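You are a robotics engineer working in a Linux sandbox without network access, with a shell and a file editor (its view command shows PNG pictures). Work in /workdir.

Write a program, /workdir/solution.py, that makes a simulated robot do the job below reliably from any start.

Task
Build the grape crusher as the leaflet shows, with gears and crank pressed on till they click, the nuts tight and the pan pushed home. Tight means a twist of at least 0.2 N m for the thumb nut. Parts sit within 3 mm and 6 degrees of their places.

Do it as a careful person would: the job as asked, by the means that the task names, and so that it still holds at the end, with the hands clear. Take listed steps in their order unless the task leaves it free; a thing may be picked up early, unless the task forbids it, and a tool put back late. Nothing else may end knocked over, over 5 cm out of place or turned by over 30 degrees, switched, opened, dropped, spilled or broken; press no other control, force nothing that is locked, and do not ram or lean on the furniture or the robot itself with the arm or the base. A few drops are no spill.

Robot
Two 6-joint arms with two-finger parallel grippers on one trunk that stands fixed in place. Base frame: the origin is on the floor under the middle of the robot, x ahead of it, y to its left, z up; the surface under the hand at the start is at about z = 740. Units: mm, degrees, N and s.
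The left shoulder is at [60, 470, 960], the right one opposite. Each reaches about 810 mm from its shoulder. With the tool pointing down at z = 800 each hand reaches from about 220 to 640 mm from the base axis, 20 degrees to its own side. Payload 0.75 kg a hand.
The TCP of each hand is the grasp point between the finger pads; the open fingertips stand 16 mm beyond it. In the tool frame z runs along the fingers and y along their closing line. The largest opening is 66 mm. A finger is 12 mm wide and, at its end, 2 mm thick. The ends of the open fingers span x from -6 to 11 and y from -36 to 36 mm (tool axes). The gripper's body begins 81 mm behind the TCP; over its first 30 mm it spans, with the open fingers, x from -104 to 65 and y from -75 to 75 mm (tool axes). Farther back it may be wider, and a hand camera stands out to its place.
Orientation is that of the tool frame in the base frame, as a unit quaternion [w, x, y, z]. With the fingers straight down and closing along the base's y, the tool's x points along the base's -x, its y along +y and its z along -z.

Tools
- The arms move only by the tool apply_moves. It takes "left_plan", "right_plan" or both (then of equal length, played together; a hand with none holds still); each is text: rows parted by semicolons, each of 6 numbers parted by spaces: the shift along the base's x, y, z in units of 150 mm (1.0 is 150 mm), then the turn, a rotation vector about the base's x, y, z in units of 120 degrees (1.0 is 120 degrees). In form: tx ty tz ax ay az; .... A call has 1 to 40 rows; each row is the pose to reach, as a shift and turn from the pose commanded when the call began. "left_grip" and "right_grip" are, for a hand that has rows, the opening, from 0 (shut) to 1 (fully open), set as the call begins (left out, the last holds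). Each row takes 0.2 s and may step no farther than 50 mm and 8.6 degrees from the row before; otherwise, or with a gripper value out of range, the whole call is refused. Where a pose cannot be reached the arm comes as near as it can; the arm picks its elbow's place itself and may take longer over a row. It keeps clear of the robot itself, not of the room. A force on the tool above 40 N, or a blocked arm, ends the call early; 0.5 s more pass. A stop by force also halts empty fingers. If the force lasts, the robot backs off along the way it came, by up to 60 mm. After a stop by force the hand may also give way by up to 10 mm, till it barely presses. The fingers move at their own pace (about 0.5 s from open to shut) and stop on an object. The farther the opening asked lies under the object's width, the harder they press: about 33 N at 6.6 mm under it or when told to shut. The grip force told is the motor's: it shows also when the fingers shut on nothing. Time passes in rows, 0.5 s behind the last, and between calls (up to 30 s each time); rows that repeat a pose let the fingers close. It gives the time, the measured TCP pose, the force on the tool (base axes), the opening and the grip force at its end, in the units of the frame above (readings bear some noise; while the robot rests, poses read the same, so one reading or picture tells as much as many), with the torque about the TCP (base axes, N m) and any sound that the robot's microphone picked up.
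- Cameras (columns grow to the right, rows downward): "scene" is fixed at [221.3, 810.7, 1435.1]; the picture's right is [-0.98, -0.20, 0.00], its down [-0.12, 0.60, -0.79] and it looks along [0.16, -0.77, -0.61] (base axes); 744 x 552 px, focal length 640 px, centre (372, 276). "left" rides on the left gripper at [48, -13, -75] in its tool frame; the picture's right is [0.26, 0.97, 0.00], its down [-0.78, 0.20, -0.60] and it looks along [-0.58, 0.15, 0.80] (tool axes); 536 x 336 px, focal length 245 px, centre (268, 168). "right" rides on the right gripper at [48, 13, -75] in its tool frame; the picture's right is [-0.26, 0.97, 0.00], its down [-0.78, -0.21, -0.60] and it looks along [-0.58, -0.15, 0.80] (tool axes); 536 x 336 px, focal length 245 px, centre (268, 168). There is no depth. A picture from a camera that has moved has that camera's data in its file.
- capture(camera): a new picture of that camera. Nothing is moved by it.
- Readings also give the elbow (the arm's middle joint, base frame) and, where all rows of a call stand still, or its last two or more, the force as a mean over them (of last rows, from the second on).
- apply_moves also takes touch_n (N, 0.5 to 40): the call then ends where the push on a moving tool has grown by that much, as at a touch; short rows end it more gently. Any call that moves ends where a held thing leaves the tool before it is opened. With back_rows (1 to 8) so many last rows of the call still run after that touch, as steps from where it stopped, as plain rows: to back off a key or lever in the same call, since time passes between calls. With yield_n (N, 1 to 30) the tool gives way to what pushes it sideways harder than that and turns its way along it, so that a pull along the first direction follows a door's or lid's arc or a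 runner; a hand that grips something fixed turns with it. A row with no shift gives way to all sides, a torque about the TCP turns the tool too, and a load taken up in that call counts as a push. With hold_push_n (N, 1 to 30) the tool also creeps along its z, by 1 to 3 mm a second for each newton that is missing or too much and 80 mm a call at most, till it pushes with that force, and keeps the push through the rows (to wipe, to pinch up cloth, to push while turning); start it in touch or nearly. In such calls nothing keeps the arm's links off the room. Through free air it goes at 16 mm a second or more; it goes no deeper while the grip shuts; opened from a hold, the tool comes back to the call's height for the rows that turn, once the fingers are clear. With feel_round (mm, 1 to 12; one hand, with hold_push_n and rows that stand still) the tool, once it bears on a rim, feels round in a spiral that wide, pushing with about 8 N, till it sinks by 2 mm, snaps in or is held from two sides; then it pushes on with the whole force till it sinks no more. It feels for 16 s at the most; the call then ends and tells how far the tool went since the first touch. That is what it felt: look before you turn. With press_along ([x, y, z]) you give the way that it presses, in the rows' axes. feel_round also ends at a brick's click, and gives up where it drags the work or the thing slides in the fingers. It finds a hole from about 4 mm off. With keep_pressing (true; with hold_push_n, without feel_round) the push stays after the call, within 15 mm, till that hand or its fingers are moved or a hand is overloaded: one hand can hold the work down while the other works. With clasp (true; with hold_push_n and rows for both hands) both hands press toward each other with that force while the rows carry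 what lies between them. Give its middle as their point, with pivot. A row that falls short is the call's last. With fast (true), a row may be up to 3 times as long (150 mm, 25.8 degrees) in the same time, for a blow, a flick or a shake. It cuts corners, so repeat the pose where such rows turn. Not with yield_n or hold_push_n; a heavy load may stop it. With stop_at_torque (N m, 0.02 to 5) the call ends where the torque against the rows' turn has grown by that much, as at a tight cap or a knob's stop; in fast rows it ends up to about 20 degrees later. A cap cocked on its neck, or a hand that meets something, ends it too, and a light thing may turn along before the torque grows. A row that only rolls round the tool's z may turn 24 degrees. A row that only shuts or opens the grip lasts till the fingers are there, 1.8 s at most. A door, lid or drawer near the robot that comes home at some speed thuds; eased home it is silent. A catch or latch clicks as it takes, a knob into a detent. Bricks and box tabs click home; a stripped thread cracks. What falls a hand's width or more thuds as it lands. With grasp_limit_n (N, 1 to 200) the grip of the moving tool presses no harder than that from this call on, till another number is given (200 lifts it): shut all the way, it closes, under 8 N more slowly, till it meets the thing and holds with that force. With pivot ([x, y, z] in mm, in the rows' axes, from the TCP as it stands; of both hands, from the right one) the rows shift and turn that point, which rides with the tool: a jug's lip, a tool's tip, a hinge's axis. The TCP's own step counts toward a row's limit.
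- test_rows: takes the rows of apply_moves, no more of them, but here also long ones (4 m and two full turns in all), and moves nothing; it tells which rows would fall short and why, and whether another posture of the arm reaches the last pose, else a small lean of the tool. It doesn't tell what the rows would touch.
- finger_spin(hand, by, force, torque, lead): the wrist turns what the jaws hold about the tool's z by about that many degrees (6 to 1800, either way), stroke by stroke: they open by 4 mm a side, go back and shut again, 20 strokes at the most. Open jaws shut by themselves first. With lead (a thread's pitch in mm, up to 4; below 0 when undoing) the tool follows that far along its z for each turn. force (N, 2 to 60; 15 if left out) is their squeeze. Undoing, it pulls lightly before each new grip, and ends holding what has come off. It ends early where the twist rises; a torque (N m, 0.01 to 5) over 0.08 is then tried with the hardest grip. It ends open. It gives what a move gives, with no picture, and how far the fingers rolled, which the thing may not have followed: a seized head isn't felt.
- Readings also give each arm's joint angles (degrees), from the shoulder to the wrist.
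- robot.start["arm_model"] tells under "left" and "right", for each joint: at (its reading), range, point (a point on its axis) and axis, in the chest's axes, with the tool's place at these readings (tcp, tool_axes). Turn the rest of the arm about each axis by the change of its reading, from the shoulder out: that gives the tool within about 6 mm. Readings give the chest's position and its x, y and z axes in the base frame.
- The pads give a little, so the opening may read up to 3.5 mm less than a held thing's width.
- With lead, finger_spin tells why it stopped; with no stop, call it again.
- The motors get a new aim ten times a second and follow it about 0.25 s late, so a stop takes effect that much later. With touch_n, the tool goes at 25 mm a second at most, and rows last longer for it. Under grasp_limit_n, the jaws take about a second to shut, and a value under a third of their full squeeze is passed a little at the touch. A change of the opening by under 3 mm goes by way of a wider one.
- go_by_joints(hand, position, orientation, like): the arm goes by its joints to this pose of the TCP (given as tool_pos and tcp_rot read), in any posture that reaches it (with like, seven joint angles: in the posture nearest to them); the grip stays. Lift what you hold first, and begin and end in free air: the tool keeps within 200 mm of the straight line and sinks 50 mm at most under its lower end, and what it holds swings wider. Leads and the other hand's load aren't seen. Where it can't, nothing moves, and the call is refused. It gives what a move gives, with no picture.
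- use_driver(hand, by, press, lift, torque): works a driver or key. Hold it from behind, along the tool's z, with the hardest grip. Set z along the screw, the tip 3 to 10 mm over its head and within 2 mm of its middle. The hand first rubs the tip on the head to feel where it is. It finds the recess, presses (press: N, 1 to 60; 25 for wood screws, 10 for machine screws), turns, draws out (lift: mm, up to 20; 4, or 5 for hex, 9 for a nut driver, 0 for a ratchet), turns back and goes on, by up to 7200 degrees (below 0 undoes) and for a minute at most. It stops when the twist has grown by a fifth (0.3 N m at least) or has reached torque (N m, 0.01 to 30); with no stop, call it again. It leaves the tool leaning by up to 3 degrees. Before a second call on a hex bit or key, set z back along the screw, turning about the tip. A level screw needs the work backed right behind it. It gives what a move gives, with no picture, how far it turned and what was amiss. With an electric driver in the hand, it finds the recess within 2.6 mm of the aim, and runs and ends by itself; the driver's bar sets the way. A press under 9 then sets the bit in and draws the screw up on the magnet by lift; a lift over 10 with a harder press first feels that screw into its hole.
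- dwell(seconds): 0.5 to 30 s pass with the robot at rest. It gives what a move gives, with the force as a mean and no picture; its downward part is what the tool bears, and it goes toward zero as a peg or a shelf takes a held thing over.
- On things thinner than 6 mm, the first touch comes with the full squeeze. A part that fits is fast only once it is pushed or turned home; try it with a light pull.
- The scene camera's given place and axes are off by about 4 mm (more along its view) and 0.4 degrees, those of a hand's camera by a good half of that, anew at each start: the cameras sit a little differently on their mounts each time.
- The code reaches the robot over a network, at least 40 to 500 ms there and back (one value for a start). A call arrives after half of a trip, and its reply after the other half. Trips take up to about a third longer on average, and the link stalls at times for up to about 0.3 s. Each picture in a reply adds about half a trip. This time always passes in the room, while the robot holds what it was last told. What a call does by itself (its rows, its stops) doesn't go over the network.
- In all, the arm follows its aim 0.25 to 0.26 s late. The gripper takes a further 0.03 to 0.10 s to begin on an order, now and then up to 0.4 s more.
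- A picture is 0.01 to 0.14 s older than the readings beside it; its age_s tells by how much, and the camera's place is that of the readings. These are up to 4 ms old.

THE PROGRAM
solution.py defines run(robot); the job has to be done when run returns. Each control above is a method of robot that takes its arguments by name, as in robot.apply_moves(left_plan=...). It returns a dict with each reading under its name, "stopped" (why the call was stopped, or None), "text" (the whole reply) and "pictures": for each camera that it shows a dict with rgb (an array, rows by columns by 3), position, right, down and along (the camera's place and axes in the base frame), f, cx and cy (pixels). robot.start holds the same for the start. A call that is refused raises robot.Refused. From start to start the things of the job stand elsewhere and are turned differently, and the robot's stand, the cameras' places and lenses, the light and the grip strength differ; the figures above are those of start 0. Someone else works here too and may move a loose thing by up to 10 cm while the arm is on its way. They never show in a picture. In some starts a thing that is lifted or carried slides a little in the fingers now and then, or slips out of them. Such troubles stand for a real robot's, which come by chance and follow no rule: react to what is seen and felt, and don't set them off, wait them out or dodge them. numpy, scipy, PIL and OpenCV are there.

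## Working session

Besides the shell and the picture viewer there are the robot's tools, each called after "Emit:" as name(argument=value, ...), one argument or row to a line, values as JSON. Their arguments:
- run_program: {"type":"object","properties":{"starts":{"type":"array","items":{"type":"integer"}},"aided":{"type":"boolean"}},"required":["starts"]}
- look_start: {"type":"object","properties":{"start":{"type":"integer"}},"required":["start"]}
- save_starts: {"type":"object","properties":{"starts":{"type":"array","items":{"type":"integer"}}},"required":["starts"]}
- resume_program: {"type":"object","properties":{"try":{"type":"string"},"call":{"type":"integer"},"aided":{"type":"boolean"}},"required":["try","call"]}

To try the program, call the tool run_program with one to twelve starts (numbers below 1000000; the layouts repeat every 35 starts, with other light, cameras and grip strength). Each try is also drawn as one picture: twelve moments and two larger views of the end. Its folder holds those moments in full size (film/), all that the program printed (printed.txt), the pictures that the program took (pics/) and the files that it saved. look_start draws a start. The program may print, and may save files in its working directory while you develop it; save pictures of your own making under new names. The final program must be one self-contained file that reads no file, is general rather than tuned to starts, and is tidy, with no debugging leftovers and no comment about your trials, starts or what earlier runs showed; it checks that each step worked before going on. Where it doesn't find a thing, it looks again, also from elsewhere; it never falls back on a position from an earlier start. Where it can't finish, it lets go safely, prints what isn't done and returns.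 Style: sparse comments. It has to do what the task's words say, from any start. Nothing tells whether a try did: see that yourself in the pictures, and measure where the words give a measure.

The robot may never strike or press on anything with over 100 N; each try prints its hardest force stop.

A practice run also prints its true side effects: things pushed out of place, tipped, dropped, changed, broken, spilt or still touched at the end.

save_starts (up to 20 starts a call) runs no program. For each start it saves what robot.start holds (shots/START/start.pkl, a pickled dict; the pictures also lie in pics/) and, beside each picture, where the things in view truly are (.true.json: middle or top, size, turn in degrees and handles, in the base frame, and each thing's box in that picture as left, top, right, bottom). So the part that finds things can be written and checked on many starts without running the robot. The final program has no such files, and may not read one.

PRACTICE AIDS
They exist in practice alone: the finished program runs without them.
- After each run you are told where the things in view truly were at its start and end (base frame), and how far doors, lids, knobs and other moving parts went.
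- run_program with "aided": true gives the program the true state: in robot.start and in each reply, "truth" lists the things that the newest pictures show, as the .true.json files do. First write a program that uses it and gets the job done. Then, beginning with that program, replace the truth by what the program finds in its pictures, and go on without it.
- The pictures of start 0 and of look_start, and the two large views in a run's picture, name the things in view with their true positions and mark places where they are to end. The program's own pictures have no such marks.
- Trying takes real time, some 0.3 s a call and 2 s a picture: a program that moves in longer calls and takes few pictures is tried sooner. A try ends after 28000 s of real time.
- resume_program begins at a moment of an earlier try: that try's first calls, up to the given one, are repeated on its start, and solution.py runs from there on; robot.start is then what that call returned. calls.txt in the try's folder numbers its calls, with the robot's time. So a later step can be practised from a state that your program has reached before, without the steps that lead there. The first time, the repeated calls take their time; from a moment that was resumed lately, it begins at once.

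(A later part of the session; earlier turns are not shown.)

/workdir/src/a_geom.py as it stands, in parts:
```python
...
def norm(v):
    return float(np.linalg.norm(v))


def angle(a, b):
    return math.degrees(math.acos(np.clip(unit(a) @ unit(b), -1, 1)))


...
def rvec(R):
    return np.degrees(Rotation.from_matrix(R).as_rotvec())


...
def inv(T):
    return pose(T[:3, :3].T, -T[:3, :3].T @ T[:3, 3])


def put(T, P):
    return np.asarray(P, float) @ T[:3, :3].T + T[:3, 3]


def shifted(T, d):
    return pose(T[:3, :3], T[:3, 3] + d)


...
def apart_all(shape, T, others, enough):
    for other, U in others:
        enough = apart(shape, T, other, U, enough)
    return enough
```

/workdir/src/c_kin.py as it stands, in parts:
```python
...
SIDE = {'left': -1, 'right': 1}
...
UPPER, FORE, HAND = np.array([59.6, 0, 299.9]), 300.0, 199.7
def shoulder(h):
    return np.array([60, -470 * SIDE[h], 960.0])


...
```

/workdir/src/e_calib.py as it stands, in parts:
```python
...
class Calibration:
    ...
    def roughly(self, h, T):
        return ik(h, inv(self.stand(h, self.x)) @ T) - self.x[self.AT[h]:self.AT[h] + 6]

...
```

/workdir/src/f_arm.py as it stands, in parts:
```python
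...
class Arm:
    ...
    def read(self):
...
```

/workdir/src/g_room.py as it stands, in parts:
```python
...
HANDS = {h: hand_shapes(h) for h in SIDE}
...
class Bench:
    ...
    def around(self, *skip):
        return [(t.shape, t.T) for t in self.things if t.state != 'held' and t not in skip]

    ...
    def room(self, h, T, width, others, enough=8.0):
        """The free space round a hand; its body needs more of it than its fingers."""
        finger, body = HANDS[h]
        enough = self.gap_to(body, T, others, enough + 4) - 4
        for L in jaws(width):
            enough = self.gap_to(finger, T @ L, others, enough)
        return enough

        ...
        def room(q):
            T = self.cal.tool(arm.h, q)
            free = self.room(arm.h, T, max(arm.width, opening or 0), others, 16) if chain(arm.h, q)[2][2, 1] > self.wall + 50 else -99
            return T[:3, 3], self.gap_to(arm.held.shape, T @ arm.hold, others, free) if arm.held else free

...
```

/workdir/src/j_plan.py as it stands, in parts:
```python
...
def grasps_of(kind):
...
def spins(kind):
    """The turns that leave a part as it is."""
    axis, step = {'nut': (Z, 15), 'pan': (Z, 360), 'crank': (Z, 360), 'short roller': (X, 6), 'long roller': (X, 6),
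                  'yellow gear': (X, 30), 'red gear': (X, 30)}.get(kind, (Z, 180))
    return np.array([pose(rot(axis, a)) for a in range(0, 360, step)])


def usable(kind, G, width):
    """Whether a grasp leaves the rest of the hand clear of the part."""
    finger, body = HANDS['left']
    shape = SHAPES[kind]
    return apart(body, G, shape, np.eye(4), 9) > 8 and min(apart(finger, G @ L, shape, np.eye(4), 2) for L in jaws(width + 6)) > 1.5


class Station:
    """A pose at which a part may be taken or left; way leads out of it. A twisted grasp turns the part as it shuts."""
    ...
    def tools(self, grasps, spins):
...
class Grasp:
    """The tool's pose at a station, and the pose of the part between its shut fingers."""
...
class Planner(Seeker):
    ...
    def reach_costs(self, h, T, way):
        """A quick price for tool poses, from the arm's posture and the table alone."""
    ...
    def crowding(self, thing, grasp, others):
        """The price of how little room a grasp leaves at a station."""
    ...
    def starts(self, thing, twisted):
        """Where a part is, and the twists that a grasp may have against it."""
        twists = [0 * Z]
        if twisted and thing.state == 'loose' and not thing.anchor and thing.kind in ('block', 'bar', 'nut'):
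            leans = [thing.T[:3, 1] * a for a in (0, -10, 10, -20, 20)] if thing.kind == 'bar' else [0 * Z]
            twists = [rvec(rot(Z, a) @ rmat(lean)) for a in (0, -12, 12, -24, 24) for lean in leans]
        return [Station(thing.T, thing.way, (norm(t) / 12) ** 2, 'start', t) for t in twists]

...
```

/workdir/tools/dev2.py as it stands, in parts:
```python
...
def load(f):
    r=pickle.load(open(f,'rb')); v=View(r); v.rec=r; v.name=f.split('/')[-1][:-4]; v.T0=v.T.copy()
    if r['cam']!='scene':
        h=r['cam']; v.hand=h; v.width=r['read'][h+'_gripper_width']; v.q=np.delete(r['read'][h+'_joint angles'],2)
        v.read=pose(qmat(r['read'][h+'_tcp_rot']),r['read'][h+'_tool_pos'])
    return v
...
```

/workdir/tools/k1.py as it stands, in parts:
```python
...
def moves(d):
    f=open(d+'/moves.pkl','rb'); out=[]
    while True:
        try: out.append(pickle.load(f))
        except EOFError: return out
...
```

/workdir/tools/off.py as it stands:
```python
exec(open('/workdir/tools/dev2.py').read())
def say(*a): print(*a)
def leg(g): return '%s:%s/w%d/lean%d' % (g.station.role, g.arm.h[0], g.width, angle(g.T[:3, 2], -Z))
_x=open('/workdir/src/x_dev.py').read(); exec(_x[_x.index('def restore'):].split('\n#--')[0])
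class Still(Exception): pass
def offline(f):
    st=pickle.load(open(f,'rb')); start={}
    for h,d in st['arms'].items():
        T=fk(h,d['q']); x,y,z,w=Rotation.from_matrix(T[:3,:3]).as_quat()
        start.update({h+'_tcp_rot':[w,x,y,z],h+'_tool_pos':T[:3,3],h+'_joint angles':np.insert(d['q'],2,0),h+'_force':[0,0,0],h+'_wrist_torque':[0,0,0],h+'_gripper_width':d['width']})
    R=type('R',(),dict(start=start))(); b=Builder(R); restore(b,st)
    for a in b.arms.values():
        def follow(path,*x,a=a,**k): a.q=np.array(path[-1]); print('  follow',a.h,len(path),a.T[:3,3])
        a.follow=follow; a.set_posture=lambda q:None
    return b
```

```bash
cd /workdir; cp -r src old/src_ctx7; cat > /tmp/d1.py <<'P'
exec(open('/workdir/tools/off.py').read())
import time
def why(b, thing):
    kind=thing.kind
    gl=[g for g in grasps_of(kind) if usable(kind,*g[:2])]
    S=spins(kind); G=np.array([g[0] for g in gl]); others=b.around(thing)
    print(kind, thing.T[:3,3], rvec(thing.T[:3,:3]), 'frame', b.frame.T[:3,3])
    for st in b.starts(thing,True):
        for h in SIDE:
            T=st.tools(G,S); c=b.reach_costs(h,T,st.way)
            idx=np.argwhere(np.isfinite(c))
            if len(idx):
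                cr=[]
                for k,n in idx:
                    g=Grasp(b.arms[h],T[k,n],gl[k][1],st,T[k,n]@inv(G[k]))
                    wide=g.width+g.spare
                    cr.append((b.crowding(thing,g,others), b.room(h,g.T,wide,others), b.room(h,g.T,wide+4,[(thing.shape,thing.T)])+1, 2+apart_all(thing.shape,shifted(g.part,3*Z),others,6),c[k,n],gl[k][1],angle(g.T[:3,2],-Z)))
                cr=np.array(cr); i=np.lexsort((-cr[:,1],cr[:,0]))[0]
                print('  twist',np.round(st.twist),h,len(idx),'finite',np.isfinite(cr[:,0]).sum(),np.round(cr[i],1))
b=offline('/workdir/runs/033_start9/ck_long.pkl')
for t in b.things:
    if t.kind=='bar' and t.T[0,3]>640: why(b,t)
print([(t.kind,np.round(t.T[:3,3])) for t in b.things if t.state=='loose' or t.kind=='leaflet'])
b=offline('/workdir/runs/033_start0/ck_block2.pkl')
for t in b.things:
    if t.kind=='block' and t.state=='loose': why(b,t)
print([(t.kind,np.round(t.T[:3,3])) for t in b.things if t.state=='loose' or t.kind=='leaflet'])
P
timeout 500 python /tmp/d1.py
```

```text
bar [ 654.85 -171.72  746.98] [   1.59    0.58 -179.94] frame [533.77   0.97 740.  ]
  twist [  0. -10.  -0.] right 28 finite 0 [ inf -4.2  3.5  4.3  1.4 14.  16.5]
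  twist [  0. -20.  -0.] right 94 finite 0 [ inf  0.   0.3  4.   1.3 14.  31.8]
  twist [  0.   0. -12.] right 13 finite 0 [ inf -4.3  4.3  1.3  2.6 14.  36.4]
  twist [ -1. -10. -12.] right 62 finite 0 [ inf  1.8  2.5 -2.7  1.5 14.  37.8]
  twist [ -2. -20. -12.] right 97 finite 0 [ inf  0.6  0.9 -1.9  1.3 14.  24.3]
  twist [  2. -20.  12.] right 78 finite 0 [ inf -3.   0.3  6.1  1.9 14.  27.7]
  twist [  0.   0. -24.] right 46 finite 0 [ inf  3.8  2.  -3.1  2.7 14.  36.4]
  twist [  2.  10. -24.] right 19 finite 0 [ inf -4.2  0.5 -2.1  3.7 14.  49. ]
  twist [ -2. -10. -24.] right 72 finite 0 [ inf  2.1  2.7 -2.7  1.  14.  26.6]
  twist [ -4. -20. -24.] right 87 finite 0 [ inf -0.1  0.2 -2.9  1.6 14.  27.7]
  twist [  4. -20.  24.] right 68 finite 0 [ inf -4.4 -0.3 -0.6  1.8 14.  27.2]
[('leaflet', array([749.,  11., 742.])), ('yellow gear', array([ 508., -330.,  795.])), ('red gear', array([ 508., -394.,  795.])), ('crank', array([431., 255., 820.])), ('hopper', array([593., 364., 748.])), ('bar', array([ 566., -469.,  748.])), ('bar', array([ 655., -172.,  747.])), ('nut', array([ 306., -188.,  747.])), ('nut', array([ 486., -331.,  760.])), ('nut', array([ 321., -376.,  746.])), ('nut', array([ 703., -256.,  748.]))]
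block [626.96  60.96 747.36] [-0.34 -0.5  -1.59] frame [482.48 -49.05 740.  ]
  twist [  0.   0. -12.] left 5 finite 0 [ inf -8.2  5.4  8.   1.4 27.8 42.5]
  twist [  0.   0. -24.] left 7 finite 0 [ inf -8.5  4.9  8.   2.8 27.8 36.5]
[('leaflet', array([701., -57., 740.])), ('short roller', array([ 444., -255.,  776.])), ('long roller', array([ 449., -325.,  776.])), ('yellow gear', array([ 495., -388.,  795.])), ('red gear', array([ 500., -452.,  795.])), ('crank', array([382., 156., 820.])), ('hopper', array([602., 260., 750.])), ('bar', array([ 449., -522.,  749.])), ('bar', array([ 669., -436.,  746.])), ('nut', array([ 320., -415.,  747.])), ('nut', array([ 309., -232.,  747.])), ('nut', array([ 560., -346.,  758.])), ('nut', array([ 566., -285.,  759.])), ('block', array([627.,  61., 747.]))]
```

```bash
cd /workdir; cat > /tmp/d2.py <<'P'
exec(open('/workdir/tools/off.py').read())
b=offline('/workdir/runs/033_start0/ck_block2.pkl')
t=[t for t in b.things if t.kind=='block' and t.state=='loose'][0]
gl=[g for g in grasps_of('block') if usable('block',*g[:2])]
G=np.array([g[0] for g in gl]); S=spins('block'); others=b.around(t)
for tw in (24,36):
    st=Station(t.T,t.way,0,'start',[0,0,tw]); T=st.tools(G,S)
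    for k in range(len(G)):
        for n in range(2):
            U=T[k,n]; lean=angle(U[:3,2],-Z)
            if gl[k][1]==18 and U[1,2]<0 and 28<lean<70:
                w=U[:3,3]-U[:3,2]*HAND
                print(tw,round(lean),'d',round(norm(w-shoulder('left'))),'low',round(put(U,HANDS['left'][1].V)[:,2].min()),np.round(b.cal.roughly('left',U)),round(b.room('left',U,30,others),1))
P
timeout 500 python /tmp/d2.py
```

```text
24 30 d 608 low 779 [32. nan nan nan nan nan] -2.0
24 30 d 612 low 790 [32. nan nan nan nan nan] -0.2
24 36 d 595 low 764 [ 31.  73.  32.  27.  49. 125.] -4.2
24 36 d 598 low 781 [ 31.  74.  29.  26.  51. -53.] -0.6
24 42 d 583 low 749 [ 30.  69.  42.  38.  41. 113.] -5.5
24 42 d 585 low 771 [ 30.  70.  40.  37.  42. -65.] -0.8
24 48 d 573 low 734 [29. 68. 49. 53. 37. 99.] -14.9
24 48 d 575 low 761 [ 29.  68.  47.  51.  37. -79.] -1.0
24 54 d 565 low 719 [28. 67. 53. 68. 35. 84.] -25.3
24 54 d 567 low 750 [ 28.  67.  52.  67.  35. -95.] -4.1
24 60 d 560 low 704 [27. 68. 56. 83. 36. 69.] -40.1
24 60 d 561 low 738 [  27.   68.   55.   83.   36. -110.] -9.0
24 66 d 557 low 690 [26. 70. 57. 96. 39. 57.] -54.4
24 66 d 557 low 726 [  26.   69.   57.   95.   39. -122.] -20.0
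36 30 d 597 low 779 [ 34.  73.  29.  12.  51. 148.] 0.0
36 30 d 601 low 790 [ 34.  75.  24.  12.  54. -31.] -0.2
36 36 d 581 low 764 [ 33.  67.  43.  20.  38. 140.] -0.3
36 36 d 585 low 781 [ 33.  68.  41.  20.  40. -39.] -0.6
36 42 d 567 low 749 [ 32.  64.  52.  33.  29. 127.] -5.5
36 42 d 570 low 771 [ 32.  65.  50.  32.  30. -52.] -0.8
36 48 d 555 low 734 [ 32.  63.  58.  54.  23. 106.] -10.2
36 48 d 557 low 761 [ 32.  63.  57.  51.  23. -71.] -1.0
36 54 d 545 low 719 [31. 63. 62. 81. 21. 79.] -25.3
36 54 d 547 low 750 [ 31.  63.  61.  78.  21. -98.] -4.1
36 60 d 538 low 704 [ 30.  64.  65. 105.  24.  56.] -40.1
36 60 d 540 low 738 [  30.   63.   65.  103.   24. -123.] -9.0
36 66 d 534 low 690 [ 30.  65.  67. 120.  30.  40.] -54.4
36 66 d 535 low 726 [  30.   65.   67.  119.   29. -139.] -17.9
```

```bash
cd /workdir; python - <<'P'
import pickle
s=pickle.load(open('shots/0/start.pkl','rb'))
m=s['arm_model']['right']
print([ (j['range']) for j in (m['joints'] if 'joints' in m else m) if isinstance(j,dict)] or m)
P
python - <<'P'
import pickle,glob,numpy as np
Q=[];A=[]
for f in glob.glob('/workdir/runs/033*/moves.pkl'):
    fh=open(f,'rb')
    while True:
        try: d=pickle.load(fh)
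        except Exception: break
        Q.append(d['q']);A.append(d['aim'])
Q=np.array(Q);A=np.array(A);print(Q.min(0).round(),Q.max(0).round()); k=Q[:,1]>55; print((Q-A)[k,1].min(),(Q-A)[k,1].max())
P
```

```text
{'at': [41.46, 11.02, 0.0, 85.5, -0.04, 84.64, 41.21], 'range': [[-175.0, 175.0], [-104.0, 70.0], [0.0, 0.0], [2.0, 178.0], [-175.0, 175.0], [-105.0, 126.0], [-175.0, 175.0]], 'point': [[60.0, -470.0, -48.1], [60.0, -470.0, 0.0], [60.0, -470.0, 0.0], [146.8, -393.3, 283.1], [295.7, -261.8, 260.3], [370.2, -196.0, 249.0], [368.6, -197.4, 144.3]], 'axis': [[0.0, 0.0, 1.0], [-0.6621, 0.7494, 0.0], [0.0, 0.0, 0.0], [-0.6621, 0.7494, 0.0], [0.7445, 0.6578, -0.1137], [-0.6622, 0.7493, -0.0007], [-0.0148, -0.0141, -0.9998]], 'slides': [False, False, False, False, False, False, False], 'tcp': [367.3, -198.8, 49.3], 'tool_axes': [[-0.9999, -0.0035, 0.0141], [-0.0037, 0.9999, -0.014], [-0.014, -0.014, -0.9998]]}
[ -34.  -42.   22.  -94.   19. -155.] [ 78.  66. 149.  86.  98. 150.]
-0.7841056752472184 3.2803217389273414
```

```bash
cd /workdir; cat tools/sv.py | head -30; cat tools/dev2.py | head -30
```

```text
"sv.py dir n1 n2 ... : sheet of saved views with the believed things drawn"
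exec(open('/workdir/tools/dev2.py').read())
d=sys.argv[1]; ims=[]; plain='-p' in sys.argv; s=float(os.environ.get('S',1.3))
ALL={**SHAPES,**FIXTURES,'leaflet':LEAFLET}
for n in [a for a in sys.argv[2:] if a!='-p']:
    v=loadv('/workdir/runs/%s/v%03d.pkl'%(d,int(n))); r=v.rec
    items=[(ALL[k],T) for k,st,T in r['things'] if st!='held' and k in SHAPES]
    if r['hold']: items.append((SHAPES[r['hold'][0]],v.cal.tool(v.hand,v.q)@r['hold'][1]))
    im=cv2.resize(v.rgb,None,fx=s,fy=s,interpolation=cv2.INTER_CUBIC)
    if not plain:
        for sh,T in items:
            i,_=sh.seen(put(inv(T),v.eye)); P=put(T,sh.P[i]); P=P[put(inv(v.T),P)[:,2]>10]
            for u,w in (v.project(P)+.5)*s-.5:
                if 0<=u<im.shape[1]-1 and 0<=w<im.shape[0]-1: im[int(round(w)),int(round(u))]=(255,0,255)
    im=np.ascontiguousarray(im[::-1,::-1]); cv2.putText(im,str(n),(5,20),0,.6,(255,255,0),2); ims.append(im)
c=int(os.environ.get('C',2))
while len(ims)%c: ims.append(ims[0]*0)
Image.fromarray(np.vstack([np.hstack(ims[i:i+c]) for i in range(0,len(ims),c)])).save('/tmp/o.png')
import pickle,sys,os,glob,time
sys.path.insert(0,'/workdir/tools')
for _f in sorted(glob.glob('/workdir/src/[a-n]_*.py')): exec(compile(open(_f).read(),_f,'exec'))
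from PIL import Image, ImageDraw
from scipy.optimize import least_squares
np.set_printoptions(precision=2,suppress=True,linewidth=170)
def qmat(q): return Rotation.from_quat([q[1],q[2],q[3],q[0]]).as_matrix()
def load(f):
    r=pickle.load(open(f,'rb')); v=View(r); v.rec=r; v.name=f.split('/')[-1][:-4]; v.T0=v.T.copy()
    if r['cam']!='scene':
        h=r['cam']; v.hand=h; v.width=r['read'][h+'_gripper_width']; v.q=np.delete(r['read'][h+'_joint angles'],2)
        v.read=pose(qmat(r['read'][h+'_tcp_rot']),r['read'][h+'_tool_pos'])
    return v
_s=open('/workdir/tools/dev.py').read()
exec(_s[_s.index('def overlay'):_s.index('def quickmask')]); exec(_s[_s.index('def multifit'):])
def crop_at(v,items,P,half,s):
    u,w=np.rint(v.project(P)).astype(int); return overlay(v,items,s,(u-half,w-half,u+half,w+half),v.w==536)
def shapefit(build,P0,views,T,sched,fixed=(),step=2,pw=.3,doubt=None,slack=(.15,.4),others=(),verbose=True):
    "build(p)->(solids,marks); one pose, per-view slack"
    ks=[k for k in P0 if k not in fixed]; p=dict(P0); T0=T.copy(); K=len(ks); off=np.zeros((len(views),6))
    L=np.linalg.inv(spread(5,5) if doubt is None else doubt); S=np.linalg.inv(spread(*slack))
    for sg in sched:
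        so,mk=build(p); sh=Shape(so,step,mk)
        def pts(x):
            q=dict(p); q.update(zip(ks,x)); so,mk=build(q); V=np.vstack(list(so)+[m for m,_ in mk]); return V[sh.a]*(1-sh.t)+V[sh.b]*sh.t
        x0=np.array([p[k] for k in ks],float); dP=np.array([(pts(x0+.01*e)-sh.P)/.01 for e in np.eye(K)]).reshape(K,len(sh.P),3)
        N=K+6+6*len(views); H=np.zeros((N,N)); g=np.zeros(N); rs=[]
        for j,v in enumerate(views):
            U=moved(T,off[j]); s=Sight(v,sh,U,others); b=slice(K+6+6*j,K+12+6*j); H[b,b]+=S; g[b]-=S@off[j]
            if len(s.i)<5: rs.append(0); continue
```

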